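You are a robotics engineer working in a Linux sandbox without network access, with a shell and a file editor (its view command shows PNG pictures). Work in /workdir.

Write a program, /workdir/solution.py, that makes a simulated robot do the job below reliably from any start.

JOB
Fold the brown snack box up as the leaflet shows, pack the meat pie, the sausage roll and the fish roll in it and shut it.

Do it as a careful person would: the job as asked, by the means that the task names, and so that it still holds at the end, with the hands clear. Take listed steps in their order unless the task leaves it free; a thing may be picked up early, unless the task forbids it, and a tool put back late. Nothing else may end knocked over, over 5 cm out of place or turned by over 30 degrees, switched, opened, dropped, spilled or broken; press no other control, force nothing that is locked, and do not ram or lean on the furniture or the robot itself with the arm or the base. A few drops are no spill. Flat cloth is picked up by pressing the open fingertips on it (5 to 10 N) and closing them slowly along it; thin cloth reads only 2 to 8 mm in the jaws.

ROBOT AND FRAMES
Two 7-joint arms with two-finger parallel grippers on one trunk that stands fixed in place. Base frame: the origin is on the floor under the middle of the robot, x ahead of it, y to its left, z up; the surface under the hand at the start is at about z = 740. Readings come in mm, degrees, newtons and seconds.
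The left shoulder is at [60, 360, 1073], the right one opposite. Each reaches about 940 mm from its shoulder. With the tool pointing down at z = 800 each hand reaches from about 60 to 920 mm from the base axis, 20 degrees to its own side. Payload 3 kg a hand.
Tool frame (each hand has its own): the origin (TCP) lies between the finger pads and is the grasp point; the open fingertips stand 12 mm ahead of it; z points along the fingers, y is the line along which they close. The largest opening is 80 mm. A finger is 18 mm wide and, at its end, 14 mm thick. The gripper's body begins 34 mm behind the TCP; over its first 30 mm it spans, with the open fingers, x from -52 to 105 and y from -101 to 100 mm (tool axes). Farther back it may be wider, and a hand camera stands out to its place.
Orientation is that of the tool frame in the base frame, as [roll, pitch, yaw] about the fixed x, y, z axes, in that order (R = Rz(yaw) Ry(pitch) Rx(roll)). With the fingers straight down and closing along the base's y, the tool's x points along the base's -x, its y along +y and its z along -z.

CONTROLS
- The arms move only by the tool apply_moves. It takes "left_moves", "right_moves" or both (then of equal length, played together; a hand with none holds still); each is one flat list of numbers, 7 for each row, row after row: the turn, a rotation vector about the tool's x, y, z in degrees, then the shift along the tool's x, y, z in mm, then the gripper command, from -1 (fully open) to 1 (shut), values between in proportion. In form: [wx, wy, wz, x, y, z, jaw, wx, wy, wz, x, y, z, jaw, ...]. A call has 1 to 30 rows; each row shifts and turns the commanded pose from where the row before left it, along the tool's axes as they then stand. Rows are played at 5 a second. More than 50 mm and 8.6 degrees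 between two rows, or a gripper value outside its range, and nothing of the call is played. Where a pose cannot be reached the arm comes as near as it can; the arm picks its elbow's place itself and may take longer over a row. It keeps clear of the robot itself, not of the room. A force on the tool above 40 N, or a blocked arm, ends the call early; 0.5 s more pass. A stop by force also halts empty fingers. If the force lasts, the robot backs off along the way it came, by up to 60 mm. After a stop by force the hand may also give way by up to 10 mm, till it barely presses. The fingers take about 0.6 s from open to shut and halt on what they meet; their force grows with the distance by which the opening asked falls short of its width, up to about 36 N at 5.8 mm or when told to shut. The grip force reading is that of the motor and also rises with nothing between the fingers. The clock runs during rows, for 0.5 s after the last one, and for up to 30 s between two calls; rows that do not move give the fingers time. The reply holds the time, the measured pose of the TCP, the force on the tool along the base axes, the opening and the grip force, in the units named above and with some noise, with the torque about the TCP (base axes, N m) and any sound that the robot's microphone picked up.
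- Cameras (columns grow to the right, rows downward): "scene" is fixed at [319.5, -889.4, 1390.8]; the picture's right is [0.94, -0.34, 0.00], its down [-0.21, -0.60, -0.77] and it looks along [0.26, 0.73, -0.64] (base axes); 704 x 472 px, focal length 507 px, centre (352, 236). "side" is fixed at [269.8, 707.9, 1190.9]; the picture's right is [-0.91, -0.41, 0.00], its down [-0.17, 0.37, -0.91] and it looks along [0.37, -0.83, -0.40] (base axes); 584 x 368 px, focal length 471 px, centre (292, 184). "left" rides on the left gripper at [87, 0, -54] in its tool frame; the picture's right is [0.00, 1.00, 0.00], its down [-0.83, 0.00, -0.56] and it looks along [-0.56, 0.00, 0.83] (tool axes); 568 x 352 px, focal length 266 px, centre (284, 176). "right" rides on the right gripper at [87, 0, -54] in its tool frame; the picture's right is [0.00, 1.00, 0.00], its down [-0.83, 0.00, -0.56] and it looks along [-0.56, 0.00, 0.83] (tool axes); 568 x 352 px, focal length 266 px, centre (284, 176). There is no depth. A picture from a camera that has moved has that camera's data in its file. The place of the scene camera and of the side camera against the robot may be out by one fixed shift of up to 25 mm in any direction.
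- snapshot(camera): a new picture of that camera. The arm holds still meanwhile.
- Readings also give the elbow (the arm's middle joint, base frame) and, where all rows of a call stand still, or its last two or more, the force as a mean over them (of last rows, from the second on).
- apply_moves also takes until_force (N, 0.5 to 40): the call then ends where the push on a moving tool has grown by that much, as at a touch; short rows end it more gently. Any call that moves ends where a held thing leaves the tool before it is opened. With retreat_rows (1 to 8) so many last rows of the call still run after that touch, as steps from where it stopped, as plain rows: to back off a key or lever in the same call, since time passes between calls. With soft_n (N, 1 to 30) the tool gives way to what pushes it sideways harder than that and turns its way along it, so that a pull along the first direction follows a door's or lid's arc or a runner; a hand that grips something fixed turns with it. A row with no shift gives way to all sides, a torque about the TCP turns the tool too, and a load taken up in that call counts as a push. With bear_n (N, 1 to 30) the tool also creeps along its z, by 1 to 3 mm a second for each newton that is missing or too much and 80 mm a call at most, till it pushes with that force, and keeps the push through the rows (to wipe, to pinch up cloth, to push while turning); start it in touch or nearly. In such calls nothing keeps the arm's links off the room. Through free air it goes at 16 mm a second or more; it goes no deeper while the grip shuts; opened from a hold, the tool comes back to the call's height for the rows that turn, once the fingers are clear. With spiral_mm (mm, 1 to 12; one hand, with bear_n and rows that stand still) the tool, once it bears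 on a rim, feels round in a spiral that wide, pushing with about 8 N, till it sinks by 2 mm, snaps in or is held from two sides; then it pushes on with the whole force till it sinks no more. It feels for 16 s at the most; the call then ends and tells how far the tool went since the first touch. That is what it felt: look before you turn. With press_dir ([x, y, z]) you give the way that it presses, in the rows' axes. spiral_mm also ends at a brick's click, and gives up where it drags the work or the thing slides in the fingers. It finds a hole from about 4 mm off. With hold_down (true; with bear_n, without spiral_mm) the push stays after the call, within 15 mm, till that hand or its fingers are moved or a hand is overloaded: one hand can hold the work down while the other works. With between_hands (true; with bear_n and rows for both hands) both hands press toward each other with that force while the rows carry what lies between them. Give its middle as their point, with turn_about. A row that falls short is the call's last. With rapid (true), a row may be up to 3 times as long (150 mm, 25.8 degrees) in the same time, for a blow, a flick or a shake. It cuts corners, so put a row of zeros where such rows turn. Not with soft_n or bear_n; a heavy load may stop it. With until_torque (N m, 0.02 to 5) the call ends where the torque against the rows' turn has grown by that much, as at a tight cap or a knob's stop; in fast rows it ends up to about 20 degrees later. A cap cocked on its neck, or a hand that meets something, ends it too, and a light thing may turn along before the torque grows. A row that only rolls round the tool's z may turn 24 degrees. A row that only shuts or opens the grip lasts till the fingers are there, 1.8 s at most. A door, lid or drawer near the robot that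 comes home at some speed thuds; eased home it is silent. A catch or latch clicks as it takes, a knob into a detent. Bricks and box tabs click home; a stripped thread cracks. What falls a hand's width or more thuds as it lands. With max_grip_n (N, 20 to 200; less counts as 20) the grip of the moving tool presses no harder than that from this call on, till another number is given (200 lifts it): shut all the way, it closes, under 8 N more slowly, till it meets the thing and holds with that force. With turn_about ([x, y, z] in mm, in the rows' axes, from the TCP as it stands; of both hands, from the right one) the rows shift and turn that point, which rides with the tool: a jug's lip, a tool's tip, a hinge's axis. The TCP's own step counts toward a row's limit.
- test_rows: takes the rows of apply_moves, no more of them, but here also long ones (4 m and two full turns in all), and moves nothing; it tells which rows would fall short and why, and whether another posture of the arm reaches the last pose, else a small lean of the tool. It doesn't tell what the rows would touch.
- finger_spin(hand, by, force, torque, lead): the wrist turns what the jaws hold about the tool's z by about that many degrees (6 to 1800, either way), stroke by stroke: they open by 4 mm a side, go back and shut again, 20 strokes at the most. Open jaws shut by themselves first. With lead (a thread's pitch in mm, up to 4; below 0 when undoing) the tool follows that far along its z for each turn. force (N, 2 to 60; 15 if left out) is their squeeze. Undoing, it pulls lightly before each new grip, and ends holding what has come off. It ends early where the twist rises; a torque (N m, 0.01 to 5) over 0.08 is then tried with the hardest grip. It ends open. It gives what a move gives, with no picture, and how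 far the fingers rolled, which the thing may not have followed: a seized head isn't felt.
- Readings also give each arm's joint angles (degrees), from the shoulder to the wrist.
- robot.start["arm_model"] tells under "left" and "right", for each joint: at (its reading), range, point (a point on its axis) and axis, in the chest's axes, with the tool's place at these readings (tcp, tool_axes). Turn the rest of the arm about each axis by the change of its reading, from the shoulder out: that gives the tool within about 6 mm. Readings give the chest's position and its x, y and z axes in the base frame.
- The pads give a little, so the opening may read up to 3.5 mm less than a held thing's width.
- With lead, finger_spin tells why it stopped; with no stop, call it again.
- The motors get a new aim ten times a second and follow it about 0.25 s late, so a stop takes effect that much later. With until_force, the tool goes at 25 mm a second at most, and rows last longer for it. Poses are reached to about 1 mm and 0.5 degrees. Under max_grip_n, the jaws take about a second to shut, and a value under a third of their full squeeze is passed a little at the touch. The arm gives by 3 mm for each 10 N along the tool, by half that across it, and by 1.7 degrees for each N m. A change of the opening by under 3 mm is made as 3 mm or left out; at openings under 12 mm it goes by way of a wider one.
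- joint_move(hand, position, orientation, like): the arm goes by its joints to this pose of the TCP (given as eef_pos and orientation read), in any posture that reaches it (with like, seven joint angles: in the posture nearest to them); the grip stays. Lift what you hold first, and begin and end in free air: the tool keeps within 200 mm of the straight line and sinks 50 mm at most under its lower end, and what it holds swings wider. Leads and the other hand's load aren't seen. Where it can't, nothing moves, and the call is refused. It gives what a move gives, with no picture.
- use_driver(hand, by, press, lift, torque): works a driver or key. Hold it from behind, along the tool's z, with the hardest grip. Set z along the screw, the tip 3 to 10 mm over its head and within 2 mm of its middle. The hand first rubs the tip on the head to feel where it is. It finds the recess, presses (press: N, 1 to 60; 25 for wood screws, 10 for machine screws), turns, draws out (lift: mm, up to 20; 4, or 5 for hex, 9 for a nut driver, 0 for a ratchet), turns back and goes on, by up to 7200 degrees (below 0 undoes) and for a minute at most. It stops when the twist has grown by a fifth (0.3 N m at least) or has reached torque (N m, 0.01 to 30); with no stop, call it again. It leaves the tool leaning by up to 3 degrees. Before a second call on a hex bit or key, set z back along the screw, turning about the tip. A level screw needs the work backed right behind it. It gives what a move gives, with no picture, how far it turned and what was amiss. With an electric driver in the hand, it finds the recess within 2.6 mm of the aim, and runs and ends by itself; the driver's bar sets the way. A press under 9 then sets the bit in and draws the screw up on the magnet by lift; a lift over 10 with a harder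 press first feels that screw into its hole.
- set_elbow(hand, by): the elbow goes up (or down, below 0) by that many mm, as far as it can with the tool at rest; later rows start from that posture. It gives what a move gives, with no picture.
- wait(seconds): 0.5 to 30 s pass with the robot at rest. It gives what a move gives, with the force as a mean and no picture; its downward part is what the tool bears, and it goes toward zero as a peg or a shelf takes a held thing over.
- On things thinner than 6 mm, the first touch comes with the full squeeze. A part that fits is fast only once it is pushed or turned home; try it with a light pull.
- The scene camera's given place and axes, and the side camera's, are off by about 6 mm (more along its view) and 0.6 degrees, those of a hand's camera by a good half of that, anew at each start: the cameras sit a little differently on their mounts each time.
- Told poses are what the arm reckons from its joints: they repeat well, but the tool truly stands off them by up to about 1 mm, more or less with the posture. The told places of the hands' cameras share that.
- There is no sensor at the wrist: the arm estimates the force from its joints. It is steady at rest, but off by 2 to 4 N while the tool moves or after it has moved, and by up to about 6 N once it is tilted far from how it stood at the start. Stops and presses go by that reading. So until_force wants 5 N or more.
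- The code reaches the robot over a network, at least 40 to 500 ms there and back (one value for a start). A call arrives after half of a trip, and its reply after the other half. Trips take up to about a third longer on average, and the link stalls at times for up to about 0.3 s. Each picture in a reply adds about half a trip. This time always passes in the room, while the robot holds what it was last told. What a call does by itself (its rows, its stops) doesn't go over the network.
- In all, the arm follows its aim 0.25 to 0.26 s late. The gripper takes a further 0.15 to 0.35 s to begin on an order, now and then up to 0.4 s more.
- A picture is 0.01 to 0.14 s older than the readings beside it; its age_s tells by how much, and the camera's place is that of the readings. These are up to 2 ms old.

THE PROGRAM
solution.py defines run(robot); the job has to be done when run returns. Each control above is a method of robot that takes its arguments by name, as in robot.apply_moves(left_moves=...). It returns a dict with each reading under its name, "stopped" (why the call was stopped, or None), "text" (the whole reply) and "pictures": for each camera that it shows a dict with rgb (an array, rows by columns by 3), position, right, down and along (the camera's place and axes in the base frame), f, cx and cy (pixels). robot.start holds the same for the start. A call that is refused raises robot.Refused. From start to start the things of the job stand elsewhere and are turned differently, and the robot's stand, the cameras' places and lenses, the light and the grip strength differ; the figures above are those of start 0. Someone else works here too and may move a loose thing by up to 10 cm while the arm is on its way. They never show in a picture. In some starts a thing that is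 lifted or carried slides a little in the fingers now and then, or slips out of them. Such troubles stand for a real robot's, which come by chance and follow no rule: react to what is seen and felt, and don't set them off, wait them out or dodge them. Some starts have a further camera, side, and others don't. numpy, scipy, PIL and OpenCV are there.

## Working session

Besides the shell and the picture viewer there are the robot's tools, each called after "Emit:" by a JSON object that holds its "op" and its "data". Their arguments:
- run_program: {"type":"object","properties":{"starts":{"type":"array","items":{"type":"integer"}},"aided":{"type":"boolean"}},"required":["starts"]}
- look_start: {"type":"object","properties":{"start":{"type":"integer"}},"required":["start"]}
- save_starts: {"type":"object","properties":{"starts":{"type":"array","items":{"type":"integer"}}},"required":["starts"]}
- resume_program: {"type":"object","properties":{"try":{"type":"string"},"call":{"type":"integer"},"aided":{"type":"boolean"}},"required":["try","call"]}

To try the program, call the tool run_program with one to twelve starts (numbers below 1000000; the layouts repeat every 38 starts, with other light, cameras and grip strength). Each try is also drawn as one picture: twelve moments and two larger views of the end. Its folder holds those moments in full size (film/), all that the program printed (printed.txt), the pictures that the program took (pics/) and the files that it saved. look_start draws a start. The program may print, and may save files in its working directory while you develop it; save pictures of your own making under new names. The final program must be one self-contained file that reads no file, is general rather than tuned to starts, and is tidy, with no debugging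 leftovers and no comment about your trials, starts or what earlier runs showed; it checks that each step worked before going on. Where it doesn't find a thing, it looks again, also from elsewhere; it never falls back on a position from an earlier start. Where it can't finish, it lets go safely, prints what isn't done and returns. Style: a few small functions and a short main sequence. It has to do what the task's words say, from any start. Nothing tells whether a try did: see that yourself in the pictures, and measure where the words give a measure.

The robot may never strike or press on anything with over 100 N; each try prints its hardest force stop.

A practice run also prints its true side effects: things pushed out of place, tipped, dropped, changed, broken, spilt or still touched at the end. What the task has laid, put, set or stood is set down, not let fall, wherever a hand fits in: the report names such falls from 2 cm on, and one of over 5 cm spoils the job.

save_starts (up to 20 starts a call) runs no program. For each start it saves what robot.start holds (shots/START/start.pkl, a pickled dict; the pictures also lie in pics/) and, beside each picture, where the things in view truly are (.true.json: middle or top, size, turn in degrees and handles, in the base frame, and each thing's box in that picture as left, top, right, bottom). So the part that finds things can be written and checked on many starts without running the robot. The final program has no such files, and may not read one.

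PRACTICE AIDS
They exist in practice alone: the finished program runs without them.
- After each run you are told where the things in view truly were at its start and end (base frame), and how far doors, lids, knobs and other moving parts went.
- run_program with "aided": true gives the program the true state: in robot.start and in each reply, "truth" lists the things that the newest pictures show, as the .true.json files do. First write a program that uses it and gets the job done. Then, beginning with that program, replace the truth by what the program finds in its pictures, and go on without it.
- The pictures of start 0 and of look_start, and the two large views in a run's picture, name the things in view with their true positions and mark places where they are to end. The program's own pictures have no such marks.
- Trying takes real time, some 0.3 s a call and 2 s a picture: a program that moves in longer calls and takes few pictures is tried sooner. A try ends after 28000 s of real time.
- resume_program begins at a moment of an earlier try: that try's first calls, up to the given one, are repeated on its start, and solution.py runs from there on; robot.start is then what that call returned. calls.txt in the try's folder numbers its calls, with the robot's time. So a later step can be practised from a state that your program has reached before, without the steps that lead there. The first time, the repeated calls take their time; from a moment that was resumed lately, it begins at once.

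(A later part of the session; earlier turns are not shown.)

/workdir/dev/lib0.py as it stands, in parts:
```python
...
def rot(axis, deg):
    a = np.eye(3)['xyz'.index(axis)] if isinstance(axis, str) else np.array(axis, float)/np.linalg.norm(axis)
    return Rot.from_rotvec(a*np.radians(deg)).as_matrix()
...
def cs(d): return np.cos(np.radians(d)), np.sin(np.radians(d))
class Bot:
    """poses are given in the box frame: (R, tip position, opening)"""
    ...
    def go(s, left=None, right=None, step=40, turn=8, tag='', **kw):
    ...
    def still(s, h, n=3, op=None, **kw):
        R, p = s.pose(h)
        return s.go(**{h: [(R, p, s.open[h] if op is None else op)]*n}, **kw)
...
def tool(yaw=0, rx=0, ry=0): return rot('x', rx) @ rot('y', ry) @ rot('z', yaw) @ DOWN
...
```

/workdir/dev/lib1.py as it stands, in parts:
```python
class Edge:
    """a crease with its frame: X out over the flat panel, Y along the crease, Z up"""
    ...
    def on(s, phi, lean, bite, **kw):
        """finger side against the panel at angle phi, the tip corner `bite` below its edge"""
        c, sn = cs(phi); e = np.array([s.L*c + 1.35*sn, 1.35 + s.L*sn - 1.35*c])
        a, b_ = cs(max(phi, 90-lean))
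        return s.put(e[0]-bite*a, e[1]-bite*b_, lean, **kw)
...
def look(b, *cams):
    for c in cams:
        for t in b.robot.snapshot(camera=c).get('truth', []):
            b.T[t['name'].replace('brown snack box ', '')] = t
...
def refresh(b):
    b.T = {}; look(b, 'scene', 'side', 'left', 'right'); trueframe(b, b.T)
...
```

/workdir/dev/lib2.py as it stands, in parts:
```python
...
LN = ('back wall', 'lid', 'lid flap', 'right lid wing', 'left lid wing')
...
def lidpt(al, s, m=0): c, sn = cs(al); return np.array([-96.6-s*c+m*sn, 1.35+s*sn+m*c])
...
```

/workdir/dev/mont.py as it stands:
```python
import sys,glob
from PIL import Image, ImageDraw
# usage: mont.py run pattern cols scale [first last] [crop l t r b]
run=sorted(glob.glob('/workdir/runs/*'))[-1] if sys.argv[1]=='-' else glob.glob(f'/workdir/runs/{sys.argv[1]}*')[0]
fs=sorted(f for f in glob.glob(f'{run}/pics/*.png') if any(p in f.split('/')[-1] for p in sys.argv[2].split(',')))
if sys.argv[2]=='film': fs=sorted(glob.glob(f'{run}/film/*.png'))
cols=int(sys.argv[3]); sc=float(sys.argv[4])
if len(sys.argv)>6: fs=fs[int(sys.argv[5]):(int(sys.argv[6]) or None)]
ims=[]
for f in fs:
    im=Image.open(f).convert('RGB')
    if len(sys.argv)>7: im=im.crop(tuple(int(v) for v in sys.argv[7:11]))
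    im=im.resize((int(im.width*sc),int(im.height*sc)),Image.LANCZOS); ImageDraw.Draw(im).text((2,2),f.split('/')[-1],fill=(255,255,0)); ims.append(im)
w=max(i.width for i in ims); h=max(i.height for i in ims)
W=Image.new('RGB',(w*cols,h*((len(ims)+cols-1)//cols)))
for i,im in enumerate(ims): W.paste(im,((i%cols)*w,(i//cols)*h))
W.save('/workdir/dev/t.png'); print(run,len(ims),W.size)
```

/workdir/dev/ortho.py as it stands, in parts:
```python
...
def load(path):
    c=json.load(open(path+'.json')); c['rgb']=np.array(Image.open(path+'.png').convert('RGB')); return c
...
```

Emit:
{"op": "resume_program", "data": {"try": "049_start18", "call": 201, "aided": true}}

```text
start 18: the program ran to its end; ended at 374 s after 47 calls; force stops 0; side effects: snack box front is still touched; snack box inner is still touched; picture: runs/050_start18/film.png
truly, at the start (base frame, mm): brown snack box middle [546.0, -108.0, 741.0], turned 180.0 degrees; meat pie middle [449.0, 214.0, 753.0], turned 61.0 degrees; brown snack box inside top [546.0, -110.0, 743.0], turned 180.0 degrees; sausage roll middle [597.0, 192.0, 753.0], turned 77.0 degrees; fish roll middle [654.0, 291.0, 752.0], turned 3.0 degrees; brown snack box right side middle [428.0, -107.0, 741.0], turned to 0.0 degrees (shut 90.0, open 0.0); brown snack box front wall middle [547.0, 15.0, 741.0], turned to -0.0 degrees (shut 90.0, open 0.0); brown snack box right front ear middle [429.0, 15.0, 741.0], turned to -0.0 degrees (shut 90.0, open 0.0); brown snack box back wall middle [545.0, -231.0, 741.0], turned to -0.0 degrees (shut 90.0, open 0.0); brown snack box inner wall middle [547.0, 75.0, 741.0], turned to -0.0 degrees (shut 90.0, open 0.0); brown snack box wall top middle [547.0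, 45.0, 741.0], turned to -0.0 degrees (shut 90.0, open 0.0); brown snack box left side middle [664.0, -109.0, 741.0], turned to 0.0 degrees (shut 90.0, open 0.0); brown snack box right back ear middle [427.0, -230.0, 741.0], turned to 0.0 degrees (shut 90.0, open 0.0); brown snack box left front ear middle [665.0, 14.0, 741.0], turned to -0.0 degrees (shut 90.0, open 0.0); brown snack box left back ear middle [663.0, -231.0, 741.0], turned to 0.0 degrees (shut 90.0, open 0.0); brown snack box lid middle [544.0, -349.0, 741.0], turned to 0.0 degrees (shut 90.0, open 0.0)
truly, at the end (base frame, mm): brown snack box middle [493.0, -106.0, 742.0], turned -178.0 degrees; meat pie middle [449.0, 214.0, 753.0], turned 61.0 degrees; brown snack box inside top [493.0, -107.0, 743.0], turned -178.0 degrees; sausage roll middle [597.0, 192.0, 753.0], turned 77.0 degrees; fish roll middle [654.0, 291.0, 752.0], turned 3.0 degrees; brown snack box front wall middle [489.0, -9.0, 768.0], turned to 90.0 degrees (shut 90.0, open 0.0); brown snack box inner wall middle [489.0, -16.0, 769.0], turned to 93.0 degrees (shut 90.0, open 0.0); brown snack box wall top middle [489.0, -13.0, 795.0], turned to 87.5 degrees (shut 90.0, open 0.0); brown snack box right front ear middle [427.0, -15.0, 768.0], turned to 89.6 degrees (shut 90.0, open 0.0); brown snack box right side middle [401.0, -109.0, 769.0], turned to 89.7 degrees (shut 90.0, open 0.0); brown snack box left side middle [584.0, -102.0, 769.0], turned to 89.5 degrees (shut 90.0, open 0.0); brown snack box lid flap middle [507.0, -456.0, 783.0], turned to 1.1 degrees (shut 90.0, open 0.0); brown snack box right back ear middle [434.0, -207.0, 769.0], turned to 79.3 degrees (shut 90.0, open 0.0); brown snack box left back ear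 middle [560.0, -202.0, 769.0], turned to 78.3 degrees (shut 90.0, open 0.0); brown snack box back wall middle [498.0, -229.0, 742.0], turned to -1.1 degrees (shut 90.0, open 0.0); brown snack box lid middle [503.0, -345.0, 760.0], turned to 12.5 degrees (shut 90.0, open 0.0)
truly, parts that move: brown snack box right side turns from 90 (shut) to 0 (open) degrees: 0 at the start, 0 to 90.3 on the way, 89.7 at the end; brown snack box front wall turns from 90 (shut) to 0 (open) degrees: -0 at the start, -0 to 90.5 on the way, 90 at the end; brown snack box right front ear turns from 90 (shut) to 0 (open) degrees: -0 at the start, -0 to 90 on the way, 89.6 at the end; brown snack box back wall turns from 90 (shut) to 0 (open) degrees: -0 at the start, -1.6 to 0.1 on the way, -1.1 at the end; brown snack box inner wall turns from 90 (shut) to 0 (open) degrees: -0 at the start, -0 to 109.9 on the way, 93 at the end; brown snack box wall top turns from 90 (shut) to 0 (open) degrees: -0 at the start, -0 to 87.5 on the way, 87.5 at the end; brown snack box left side turns from 90 (shut) to 0 (open) degrees: 0 at the start, 0 to 90.3 on the way, 89.5 at the end; brown snack box right back ear turns from 90 (shut) to 0 (open) degrees: 0 at the start, 0 to 79.3 on the way, 79.3 at the end
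frame [ 491.2 -104.6] 2.3
tilted bw=-0 l=-1 lf=0 rlw=0 llw=1 [492.0, -103.0, 753.0] 7 L [ 0.8 -0.3  0.9] R [ 1.7 -1.2  0.5] 0.0 20.3
down bw=-0 l=4 lf=0 rlw=0 llw=1 [492.0, -104.0, 741.0] 0 L [-3.5  3.9 11.6] R [ 1.5 -3.1  0.6] 0.0 20.7
a15 bw=-0 l=9 lf=2 rlw=0 llw=1 [492.0, -104.0, 741.0] 0 L [-2.   3.3 10.5] R [ 2.5 -3.4  0. ] 0.0 20.6
a25 bw=-0 l=14 lf=2 rlw=0 llw=1 [492.0, -105.0, 742.0] 1 L [-2.2  3.  10.9] R [ 1.9 -1.7 -1.4] 0.0 19.7
a50 bw=-0 l=41 lf=3 rlw=0 llw=1 [493.0, -105.0, 744.0] 2 L [-1.   2.5 10.5] R [ 2.5 -1.1 -1.7] 0.0 20.4
a92 bw=-2 l=12 lf=3 rlw=0 llw=1 [493.0, -105.0, 742.0] 0 L [-1.4  1.5 10. ] R [ 1.9 -2.5  0. ] 0.0 20.6
rest bw=-2 l=12 lf=1 rlw=0 llw=1 [493.0, -105.0, 742.0] 0 L [-0.7  1.5  9.3] R [ 1.7 -1.4  0.6] 0.0 20.5
gripped bw=-1 l=12 lf=1 rlw=0 llw=1 [493.0, -106.0, 742.0] 0 L [0.4 0.5 7.7] R [ 2.  -1.6  0.6] 0.0 18.9
t0.25 bw=-1 l=12 lf=1 rlw=0 llw=1 [493.0, -106.0, 742.0] 0 L [0.1 0.3 7.1] R [ 2.  -0.9  0.3] 0.0 18.9
t0.6 bw=-1 l=12 lf=1 rlw=0 llw=1 [493.0, -106.0, 742.0] 0 L [-1.   0.9  8.7] R [ 1.  -0.3  0.7] 0.0 18.0
t1 bw=-1 l=12 lf=1 rlw=0 llw=1 [493.0, -106.0, 742.0] 0 L [-0.8  0.4  7.7] R [-1.6 -0.2 -0.9] 0.0 18.0
open bw=-1 l=12 lf=1 rlw=0 llw=1 [493.0, -106.0, 742.0] 0 L [-1.3  1.5  8.8] R [ 0.5 -1.5 -1.3] 50.3 0.0
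rest bw=-1 l=12 lf=1 rlw=0 llw=1 [493.0, -106.0, 742.0] 0 L [-0.4  1.4  8.3] R [ 0.7 -0.2 -0.2] 50.3 0.1
```

```bash
cd /workdir; python dev/mont.py 050 scene 3 1.3 1 7 240 130 600 450
```

```text
/workdir/runs/050_start18 6 (1404, 832)
```

View /workdir/dev/t.png

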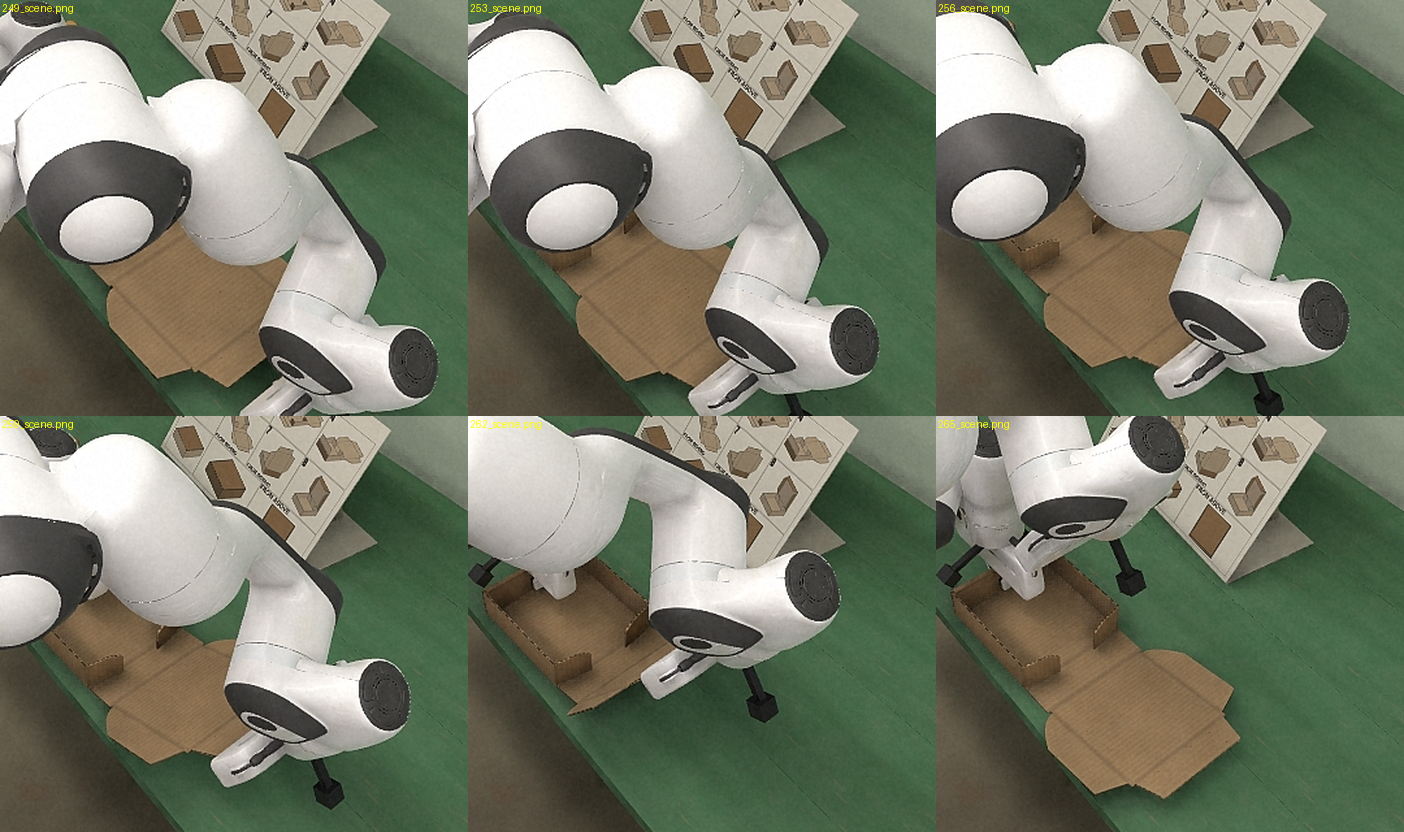

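```bash
cd /workdir; ls runs/050_start18/pics | head -20; cat runs/050_start18/pics/256_scene.json | head -c 600; echo; python dev/mont.py 050 side 3 1.6 1 7 150 60 440 300
```

```text
241_right.json
241_right.png
243_scene.json
243_scene.png
244_side.json
244_side.png
245_left.json
245_left.png
246_right.json
246_right.png
249_scene.json
249_scene.png
250_side.json
250_side.png
253_scene.json
253_scene.png
254_side.json
254_side.png
256_scene.json
256_scene.png
{"position": [35.9, -825.8, 1775.5], "right": [0.8082, -0.5889, 0.0], "down": [-0.425, -0.5832, -0.6923], "along": [0.4077, 0.5595, -0.7216], "f": 640.6, "cx": 352.0, "cy": 236.0, "age_s": 0.023}
/workdir/runs/050_start18 6 (1392, 768)
```

View /workdir/dev/t.png

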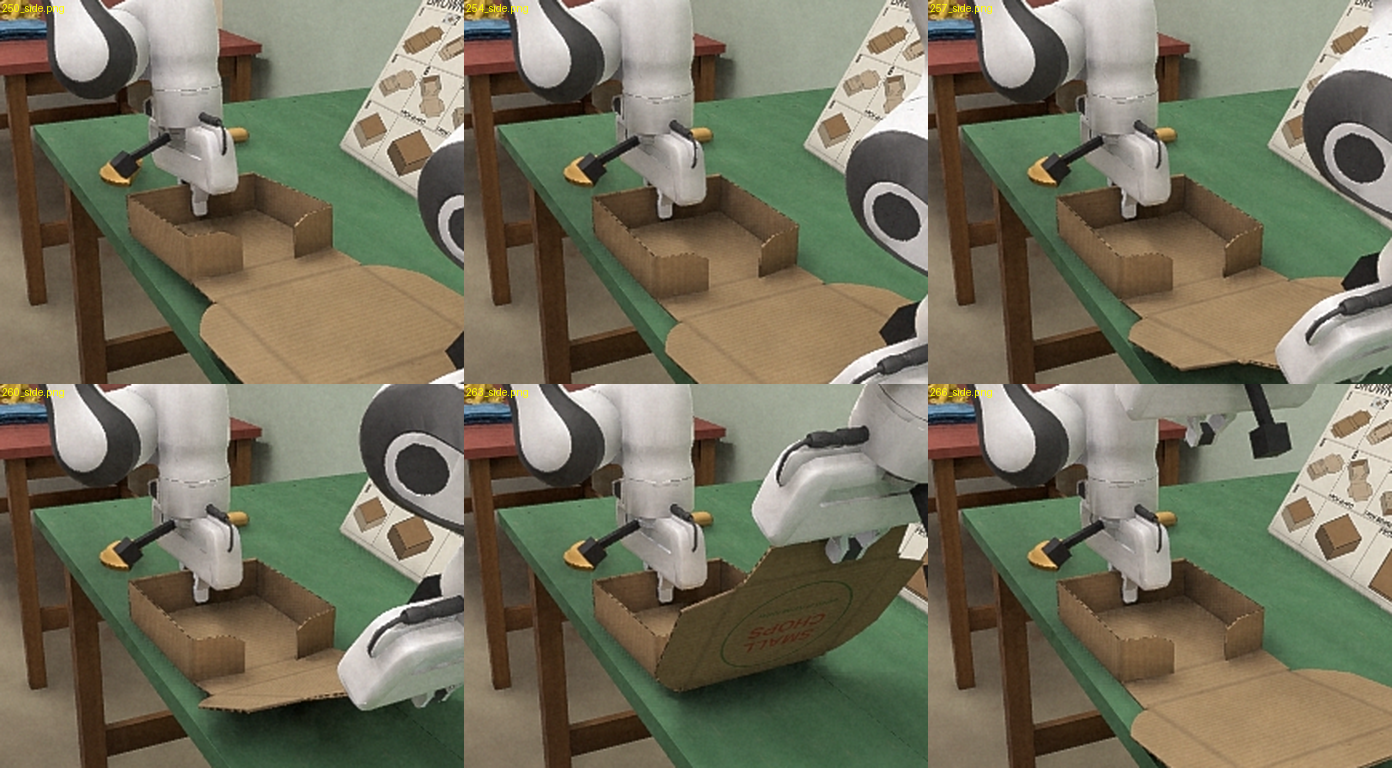

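```bash
cd /workdir; cat > /tmp/p.py <<'E'
exec(open('dev/lib0.py').read()); exec(open('dev/lib1.py').read())
import json
from PIL import Image, ImageDraw
f='runs/050_start18/pics/263_side'
c=json.load(open(f+'.json')); im=Image.open(f+'.png').convert('RGB'); im=im.resize((im.width*3,im.height*3),Image.LANCZOS); d=ImageDraw.Draw(im)
def pr(p):
    p=rot('z',2.3)@np.array(p,float)+[492,-105,740]-c['position']; z=p@c['along']; return (3*(c['cx']+c['f']*(p@c['right'])/z),3*(c['cy']+c['f']*(p@c['down'])/z))
E=Edge(0,-96.6,-90,90,280.4); R,p,g=E.on(50,30,20); print(p)
x,y=pr(p); d.ellipse([x-4,y-4,x+4,y+4],fill='red')
for X in(-87,87):
    pts=[(X,96,1),(X,-96.6,1),(X,-149.6,1),(X,-149.6-183*cs(43)[0],1+183*cs(43)[1]),(X*.82,-149.6-227*cs(43)[0],1+227*cs(43)[1])]
    d.line([pr(q) for q in pts],fill='cyan')
im.crop((500,150,1500,900)).save('dev/t.png')
E
python /tmp/p.py
```

```text
[   0.  -275.7  193.5]
```

View /workdir/dev/t.png

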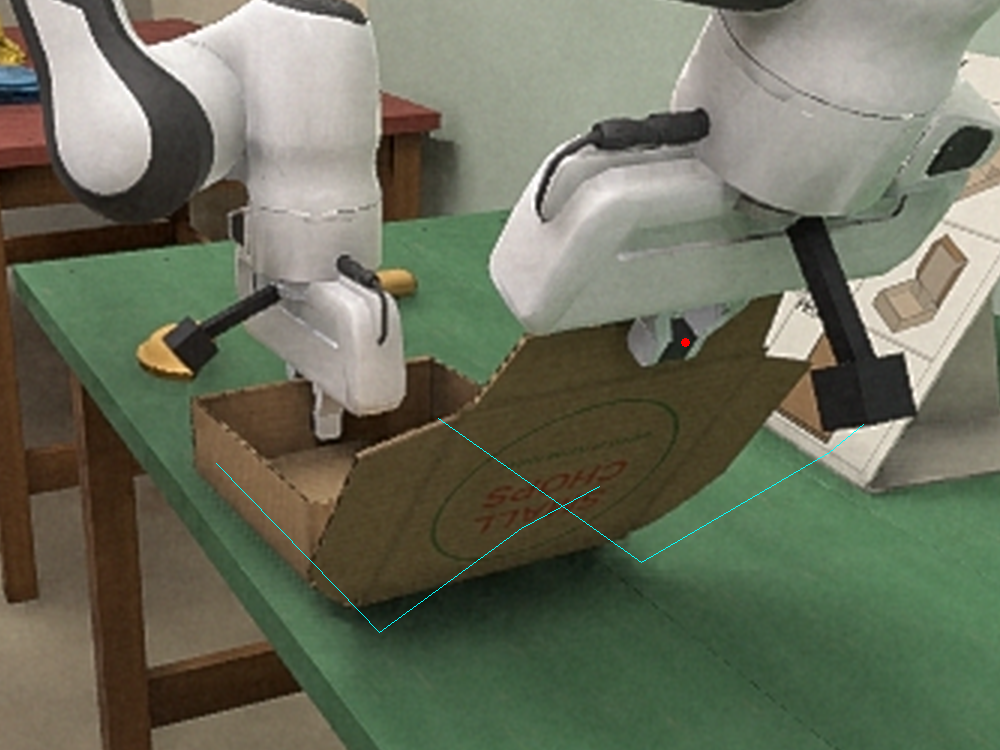

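```bash
cd /workdir; cat > /tmp/p.py <<'E'
exec(open('dev/lib0.py').read()); exec(open('dev/lib1.py').read())
import json
from PIL import Image, ImageDraw
W=Image.new('RGB',(1800,1400))
for i,(n,a4,a5) in enumerate((('244',0,0),('257',0,9),('263',2,43),('266',0,11))):
    f=f'runs/050_start18/pics/{n}_side'
    c=json.load(open(f+'.json')); im=Image.open(f+'.png').convert('RGB'); im=im.resize((im.width*3,im.height*3),Image.LANCZOS); d=ImageDraw.Draw(im)
    def pr(p):
        p=rot('z',2.3)@np.array(p,float)+[492,-105,740]-c['position']; z=p@c['along']; return (3*(c['cx']+c['f']*(p@c['right'])/z),3*(c['cy']+c['f']*(p@c['down'])/z))
    for X in(-87,87):
        pts=[(X,96,54),(X,96,1),(X,-96.6,1),(X,-149.6,1),(X,-149.6-183*cs(a5)[0],1+183*cs(a5)[1]),(X*.82,-149.6-227*cs(a5)[0],1+227*cs(a5)[1])]
        d.line([pr(q) for q in pts],fill='cyan')
    W.paste(im.crop((620,400,1520,1100)),(i%2*900,i//2*700))
W.save('dev/t.png')
E
python /tmp/p.py
```

```text
(no output)
```

View /workdir/dev/t.png

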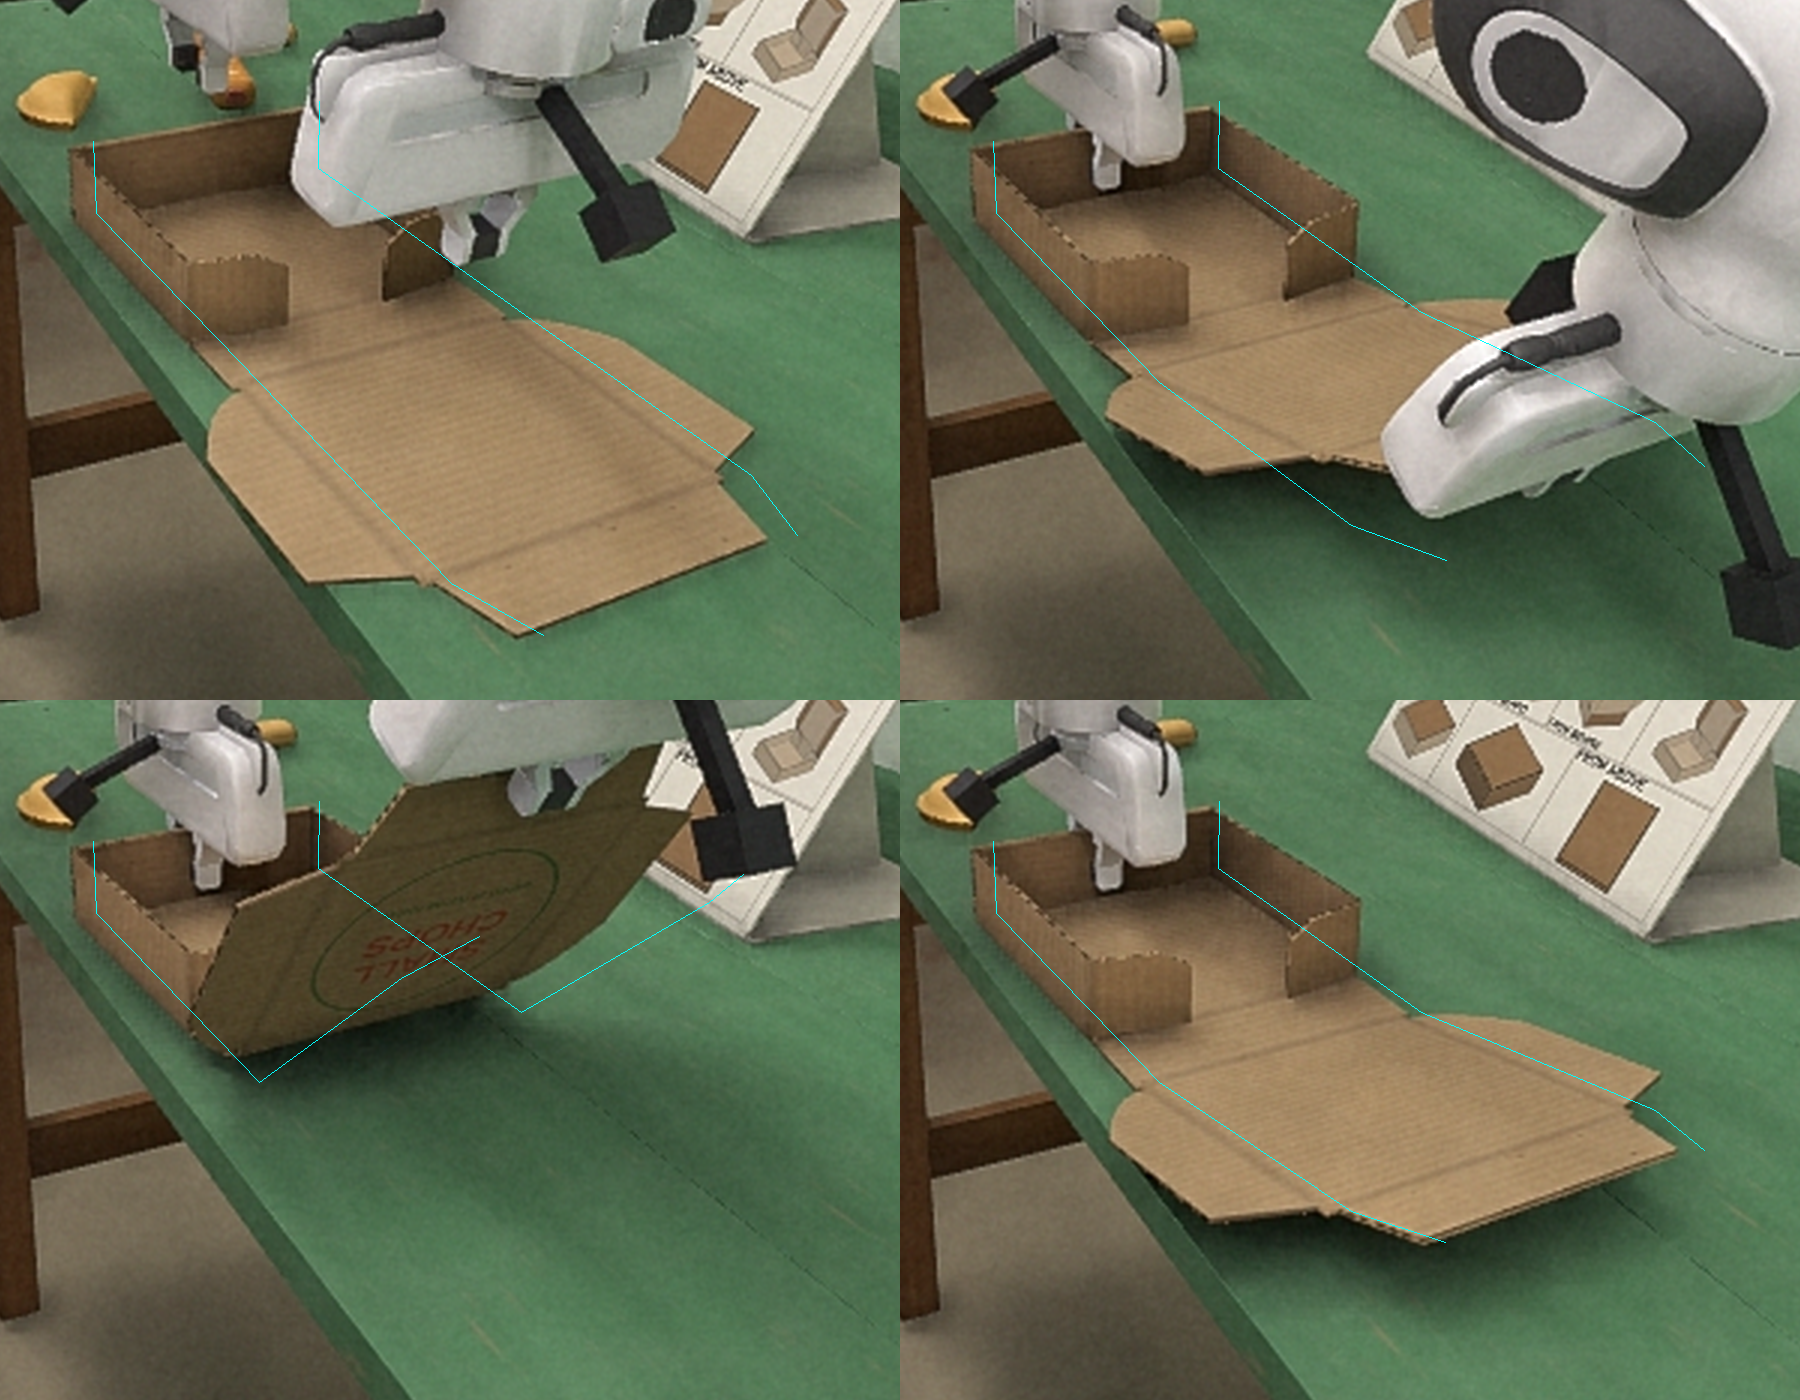

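```bash
cd /workdir; cat >> dev/lib2.py <<'E'
def lb(b, tag, h='right', cams=('scene', 'side')):
    b.T = {k: v for k, v in b.T.items() if k == 'brown snack box'}; look(b, *cams); T = b.T
    loc = lambda k: np.round(b.F[0].T @ (np.array(T[k]['centre'])-b.F[1])).astype(int)
    print(tag, ' '.join(f"{''.join(w[0] for w in k.split())}={T[k]['now']:.0f}" + (str(loc(k)[1:]) if k in LN[:3] else '') for k in LN+('right back ear', 'left back ear') if k in T), loc('brown snack box'), T['brown snack box']['tilt'], 'L', np.round(b.r['left_force']), 'R', np.round(b.r['right_force']))
E
cat > dev/e22.py <<'E'
def run(robot):
    b = Bot(robot); refresh(b)
    G = (tool(0), np.array([0, 93.1, 17.]), 0); E = Edge(-87.1, -225, 180, 0, 43)
    def P(al, out=0, dz=0):
        R, p, g = E.on(0, 50, 14); y, z = lidpt(al, 128)
        return R, np.array([p[0]-out, y, p[2]+z-1.35+dz]), 0
    b.go(left=[(tool(0), [0, 93.1, 90], 36), (tool(0), G[1], 36), G, G], right=[P(0, 40, 80), P(0, 35, -3)])
    b.go(left=[(G[0], G[1]-[0, 0, z], 0) for z in (1, 2, 3, 4, 5, 6)], right=[P(0, 0, -3)], step=8); lb(b, 'down')
    for lo, hi in ((0, 8), (8, 16), (16, 24), (24, 32), (32, 44)):
        b.go(right=[P(a) for a in np.arange(lo, hi+1, 2)[1:]]); lb(b, f'a{hi}')
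    b.still('right', 10)
    b.go(right=[P(a) for a in range(40, 5, -5)]+[P(10, 40), P(10, 40, 80)]); lb(b, 'rest')
E
cat dev/lib0.py dev/lib1.py dev/lib2.py dev/e22.py > solution.py
```

```text
(no output)
```

Emit:
{"op": "resume_program", "data": {"try": "049_start18", "call": 201, "aided": true}}

```text
start 18: the program ran to its end; ended at 326 s after 5 calls; force stops 0; side effects: none; picture: runs/051_start18/film.png
truly, at the start (base frame, mm): brown snack box middle [546.0, -108.0, 741.0], turned 180.0 degrees; meat pie middle [449.0, 214.0, 753.0], turned 61.0 degrees; brown snack box inside top [546.0, -110.0, 743.0], turned 180.0 degrees; sausage roll middle [597.0, 192.0, 753.0], turned 77.0 degrees; fish roll middle [654.0, 291.0, 752.0], turned 3.0 degrees; brown snack box right side middle [428.0, -107.0, 741.0], turned to 0.0 degrees (shut 90.0, open 0.0); brown snack box front wall middle [547.0, 15.0, 741.0], turned to -0.0 degrees (shut 90.0, open 0.0); brown snack box right front ear middle [429.0, 15.0, 741.0], turned to -0.0 degrees (shut 90.0, open 0.0); brown snack box back wall middle [545.0, -231.0, 741.0], turned to -0.0 degrees (shut 90.0, open 0.0); brown snack box inner wall middle [547.0, 75.0, 741.0], turned to -0.0 degrees (shut 90.0, open 0.0); brown snack box wall top middle [547.0, 45.0, 741.0], turned to -0.0 degrees (shut 90.0, open 0.0); brown snack box left side middle [664.0, -109.0, 741.0], turned to 0.0 degrees (shut 90.0, open 0.0); brown snack box right back ear middle [427.0, -230.0, 741.0], turned to 0.0 degrees (shut 90.0, open 0.0); brown snack box left front ear middle [665.0, 14.0, 741.0], turned to -0.0 degrees (shut 90.0, open 0.0); brown snack box left back ear middle [663.0, -231.0, 741.0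], turned to 0.0 degrees (shut 90.0, open 0.0); brown snack box lid middle [544.0, -349.0, 741.0], turned to 0.0 degrees (shut 90.0, open 0.0)
truly, at the end (base frame, mm): brown snack box middle [491.0, -105.0, 742.0], turned -178.0 degrees; meat pie middle [449.0, 214.0, 753.0], turned 61.0 degrees; brown snack box inside top [491.0, -106.0, 743.0], turned -178.0 degrees; sausage roll middle [597.0, 192.0, 753.0], turned 77.0 degrees; fish roll middle [654.0, 291.0, 752.0], turned 3.0 degrees; brown snack box wall top middle [487.0, -11.0, 795.0], turned to 84.8 degrees (shut 90.0, open 0.0); brown snack box inner wall middle [488.0, -15.0, 769.0], turned to 94.3 degrees (shut 90.0, open 0.0); brown snack box front wall middle [487.0, -8.0, 768.0], turned to 89.5 degrees (shut 90.0, open 0.0); brown snack box right lid wing middle [393.0, -354.0, 742.0], turned to 0.2 degrees (shut 90.0, open 0.0); brown snack box right front ear middle [425.0, -14.0, 768.0], turned to 89.6 degrees (shut 90.0, open 0.0); brown snack box left side middle [583.0, -101.0, 768.0], turned to 90.0 degrees (shut 90.0, open 0.0); brown snack box right side middle [400.0, -108.0, 768.0], turned to 89.9 degrees (shut 90.0, open 0.0); brown snack box right back ear middle [433.0, -206.0, 768.0], turned to 79.1 degrees (shut 90.0, open 0.0); brown snack box lid middle [501.0, -346.0, 741.0], turned to 0.0 degrees (shut 90.0, open 0.0); brown snack box back wall middle [496.0, -228.0, 742.0], turned to -0.0 degrees (shut 90.0, open 0.0); brown snack box lid flap middle [506.0, -459.0, 742.0], turned to 0.2 degrees (shut 90.0, open 0.0)
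truly, parts that move: brown snack box right side turns from 90 (shut) to 0 (open) degrees: 0 at the start, 0 to 89.9 on the way, 89.9 at the end; brown snack box front wall turns from 90 (shut) to 0 (open) degrees: -0 at the start, -0 to 89.5 on the way, 89.5 at the end; brown snack box right front ear turns from 90 (shut) to 0 (open) degrees: -0 at the start, -0 to 89.6 on the way, 89.6 at the end; brown snack box back wall turns from 90 (shut) to 0 (open) degrees: -0 at the start, -0 to -0 on the way, -0 at the end; brown snack box inner wall turns from 90 (shut) to 0 (open) degrees: -0 at the start, -0 to 94.3 on the way, 94.3 at the end; brown snack box wall top turns from 90 (shut) to 0 (open) degrees: -0 at the start, -0 to 84.8 on the way, 84.8 at the end; brown snack box left side turns from 90 (shut) to 0 (open) degrees: 0 at the start, 0 to 90 on the way, 90 at the end; brown snack box right back ear turns from 90 (shut) to 0 (open) degrees: 0 at the start, 0 to 79.1 on the way, 79.1 at the end
frame [ 491.2 -104.6] 2.3
[325.5]  L p[ 0.2 92.4 90.5] e[ 0.2 -0.7 73.5] F[ 1.3 -0.7  0.2] op 36.2 0.1 R p[-129.  -226.4   72.4] e[31.2 -1.8 91.3] F[ 2.9 -1.  -2.5] op 0.0 20.8 right hand out of reach, approached as far as the arm can: row 11 (row 11: joint 5 at its end (1 is at the shoulder); short by 10.0 mm and 6.0 degrees)
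```

```bash
cd /workdir; sed -i 's/E.on(0, 50, 14)/E.on(0, 27, 14)/' dev/e22.py; cat dev/lib0.py dev/lib1.py dev/lib2.py dev/e22.py > solution.py
```

```text
(no output)
```

Emit:
{"op": "resume_program", "data": {"try": "049_start18", "call": 201, "aided": true}}

```text
start 18: the program ran to its end; ended at 326 s after 5 calls; force stops 0; side effects: none; picture: runs/052_start18/film.png
truly, at the start (base frame, mm): brown snack box middle [546.0, -108.0, 741.0], turned 180.0 degrees; meat pie middle [449.0, 214.0, 753.0], turned 61.0 degrees; brown snack box inside top [546.0, -110.0, 743.0], turned 180.0 degrees; sausage roll middle [597.0, 192.0, 753.0], turned 77.0 degrees; fish roll middle [654.0, 291.0, 752.0], turned 3.0 degrees; brown snack box right side middle [428.0, -107.0, 741.0], turned to 0.0 degrees (shut 90.0, open 0.0); brown snack box front wall middle [547.0, 15.0, 741.0], turned to -0.0 degrees (shut 90.0, open 0.0); brown snack box right front ear middle [429.0, 15.0, 741.0], turned to -0.0 degrees (shut 90.0, open 0.0); brown snack box back wall middle [545.0, -231.0, 741.0], turned to -0.0 degrees (shut 90.0, open 0.0); brown snack box inner wall middle [547.0, 75.0, 741.0], turned to -0.0 degrees (shut 90.0, open 0.0); brown snack box wall top middle [547.0, 45.0, 741.0], turned to -0.0 degrees (shut 90.0, open 0.0); brown snack box left side middle [664.0, -109.0, 741.0], turned to 0.0 degrees (shut 90.0, open 0.0); brown snack box right back ear middle [427.0, -230.0, 741.0], turned to 0.0 degrees (shut 90.0, open 0.0); brown snack box left front ear middle [665.0, 14.0, 741.0], turned to -0.0 degrees (shut 90.0, open 0.0); brown snack box left back ear middle [663.0, -231.0, 741.0], turned to 0.0 degrees (shut 90.0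, open 0.0); brown snack box lid middle [544.0, -349.0, 741.0], turned to 0.0 degrees (shut 90.0, open 0.0)
truly, at the end (base frame, mm): brown snack box middle [491.0, -105.0, 742.0], turned -178.0 degrees; meat pie middle [449.0, 214.0, 753.0], turned 61.0 degrees; brown snack box inside top [491.0, -106.0, 743.0], turned -178.0 degrees; sausage roll middle [597.0, 192.0, 753.0], turned 77.0 degrees; fish roll middle [654.0, 291.0, 752.0], turned 3.0 degrees; brown snack box wall top middle [487.0, -11.0, 795.0], turned to 84.8 degrees (shut 90.0, open 0.0); brown snack box inner wall middle [488.0, -15.0, 769.0], turned to 94.3 degrees (shut 90.0, open 0.0); brown snack box front wall middle [487.0, -8.0, 768.0], turned to 89.5 degrees (shut 90.0, open 0.0); brown snack box right lid wing middle [393.0, -354.0, 742.0], turned to 0.2 degrees (shut 90.0, open 0.0); brown snack box right front ear middle [425.0, -14.0, 768.0], turned to 89.6 degrees (shut 90.0, open 0.0); brown snack box right side middle [400.0, -108.0, 768.0], turned to 89.9 degrees (shut 90.0, open 0.0); brown snack box left side middle [583.0, -101.0, 768.0], turned to 90.0 degrees (shut 90.0, open 0.0); brown snack box right back ear middle [433.0, -206.0, 768.0], turned to 79.1 degrees (shut 90.0, open 0.0); brown snack box lid middle [501.0, -346.0, 741.0], turned to 0.0 degrees (shut 90.0, open 0.0); brown snack box back wall middle [496.0, -228.0, 742.0], turned to -0.0 degrees (shut 90.0, open 0.0); brown snack box lid flap middle [506.0, -459.0, 742.0], turned to 0.2 degrees (shut 90.0, open 0.0)
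truly, parts that move: brown snack box right side turns from 90 (shut) to 0 (open) degrees: 0 at the start, 0 to 89.9 on the way, 89.9 at the end; brown snack box front wall turns from 90 (shut) to 0 (open) degrees: -0 at the start, -0 to 89.5 on the way, 89.5 at the end; brown snack box right front ear turns from 90 (shut) to 0 (open) degrees: -0 at the start, -0 to 89.6 on the way, 89.6 at the end; brown snack box back wall turns from 90 (shut) to 0 (open) degrees: -0 at the start, -0 to -0 on the way, -0 at the end; brown snack box inner wall turns from 90 (shut) to 0 (open) degrees: -0 at the start, -0 to 94.3 on the way, 94.3 at the end; brown snack box wall top turns from 90 (shut) to 0 (open) degrees: -0 at the start, -0 to 84.8 on the way, 84.8 at the end; brown snack box left side turns from 90 (shut) to 0 (open) degrees: 0 at the start, 0 to 90 on the way, 90 at the end; brown snack box right back ear turns from 90 (shut) to 0 (open) degrees: 0 at the start, 0 to 79.1 on the way, 79.1 at the end
frame [ 491.2 -104.6] 2.3
[325.5]  L p[-0.5 92.9 90.2] e[-0.5 -0.2 73.2] F[ 1.4 -0.7  0.2] op 36.2 0.1 R p[-144.2 -225.6   69.8] e[22.6 -1.  89.3] F[ 2.4 -1.  -1.3] op 0.0 20.8 right hand out of reach, approached as far as the arm can: row 11 (row 11: joint 5 at its end (1 is at the shoulder); short by 13.0 mm and 7.0 degrees)
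```

```bash
cd /workdir; python - <<'E'
import pickle, numpy as np
s=pickle.load(open('shots/18/start.pkl','rb'))
print([k for k in s])
for h in ('right',):
    m=s['arm_model'][h]
    for k,v in m.items():
        if isinstance(v,list) and isinstance(v[0],dict):
            for j in v: print(j)
        else: print(k,v)
print(s['right_joint angles'], s['chest position'])
E
grep -h swing runs/04[1-6]*/printed.txt | cut -c1-140 | head -20
```

```text
['stopped', 'text', 'clock', 'left_eef_pos', 'left_orientation', 'left_force', 'left_wrist_torque', 'left_opening', 'left_finger_force', 'left_joint angles', 'left_elbow', 'right_eef_pos', 'right_orientation', 'right_force', 'right_wrist_torque', 'right_opening', 'right_finger_force', 'right_joint angles', 'right_elbow', 'chest position', 'chest axes', 'pictures', 'arm_model']
at [25.49, -3.2, 4.92, 125.64, 0.41, 57.54, 30.4]
range [[-164.0, 164.0], [-99.0, 99.0], [-164.0, 164.0], [6.0, 174.0], [-164.0, 164.0], [-33.0, 179.0], [-209.0, 119.0]]
point [[60.0, -360.0, 0.0], [60.0, -360.0, 0.0], [44.1, -367.6, 315.5], [115.1, -325.9, 320.1], [433.1, -140.0, 183.7], [433.1, -140.0, 183.7], [509.1, -95.6, 76.7]]
axis [[0.0, 0.0, 1.0], [-0.4304, 0.9026, 0.0], [-0.0504, -0.024, 0.9984], [-0.5061, 0.8624, -0.0048], [0.7291, 0.4249, -0.5365], [-0.5028, 0.8644, 0.0013], [-0.0004, 0.0012, -1.0]]
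slides [False, False, False, False, False, False, False]
tcp [509.1, -95.5, -23.3]
tool_axes [[-1.0, 0.0037, 0.0004], [0.0037, 1.0, 0.0012], [-0.0004, 0.0012, -1.0]]
[25.5, -3.2, 4.9, 125.6, 0.4, 57.5, 30.4] [-0.1, -0.1, 1072.7]
swing left 4.1s [-17.7  35.4  51.6 122.1 -42.6  42.4 -25.6] [293.9, 367.1, 1301.1] [-0.1  0.5 -0.4] clock: 48.7
swing right 4.3s [ 38.8  -2.8 -11.  157.8  -1.4  24.9 -62.9] [120.9, -331.0, 1392.9] [ 0.4 -0.1  0.1] clock: 53.0
swing right 3.8s [   6.5   32.5   10.8  104.6   -0.7   62.8 -164.1] [295.0, -318.2, 1296.0] [-0.1  0.  -0.4] clock: 78.3
swing left 3.9s [-12.4  16.8  45.3 132.7 -19.7  37.  -41.9] [216.0, 334.0, 1359.1] [-0.   0.   0.1] clock: 131.9
swing left 3.9s [-11.1  16.4  44.1 132.8 -19.2  37.  -42.2] [213.9, 332.0, 1359.8] [ 0.   0.  -0.3] clock: 132.1
swing left 3.9s [-11.1  16.4  44.1 132.8 -19.2  37.  -42.2] [213.9, 332.1, 1360.1] [-0.3  0.2 -0.3] clock: 132.1
swing left 4.1s [-18.1  35.5  51.9 122.2 -42.3  42.4 -26.1] [293.9, 368.1, 1301.1] [ 0.1  0.3 -0.1] clock: 48.7
swing right 3.8s [  63.9   -2.9  -40.   159.9   49.5   21.9 -114.6] [127.9, -341.1, 1392.2] [-0.3  0.6  0.1] clock: 52.5
swing left 3.0s [ -9.1  23.6  43.2 123.7 -24.5  41.4 -37.4] [247.9, 332.8, 1337.9] [-0.   0.4  0.1] clock: 49.4
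swing right 4.4s [  44.    -9.2  -22.3  161.4   38.5   25.  -105. ] [100.0, -365.0, 1397.2] [-0.2 -0.5 -0.1] clock: 54.9
swing right 2.4s [   7.2   29.    10.5  103.5    0.    67.3 -165.1] [280.0, -317.1, 1309.9] [-0.2 -0.5  0.1] clock: 81.2
swing left 2.9s [ -6.7  26.9  40.9 118.5 -25.8  43.4 -38.2] [264.0, 328.9, 1327.0] [ 0.1 -0.1  0.1] clock: 134.6
```

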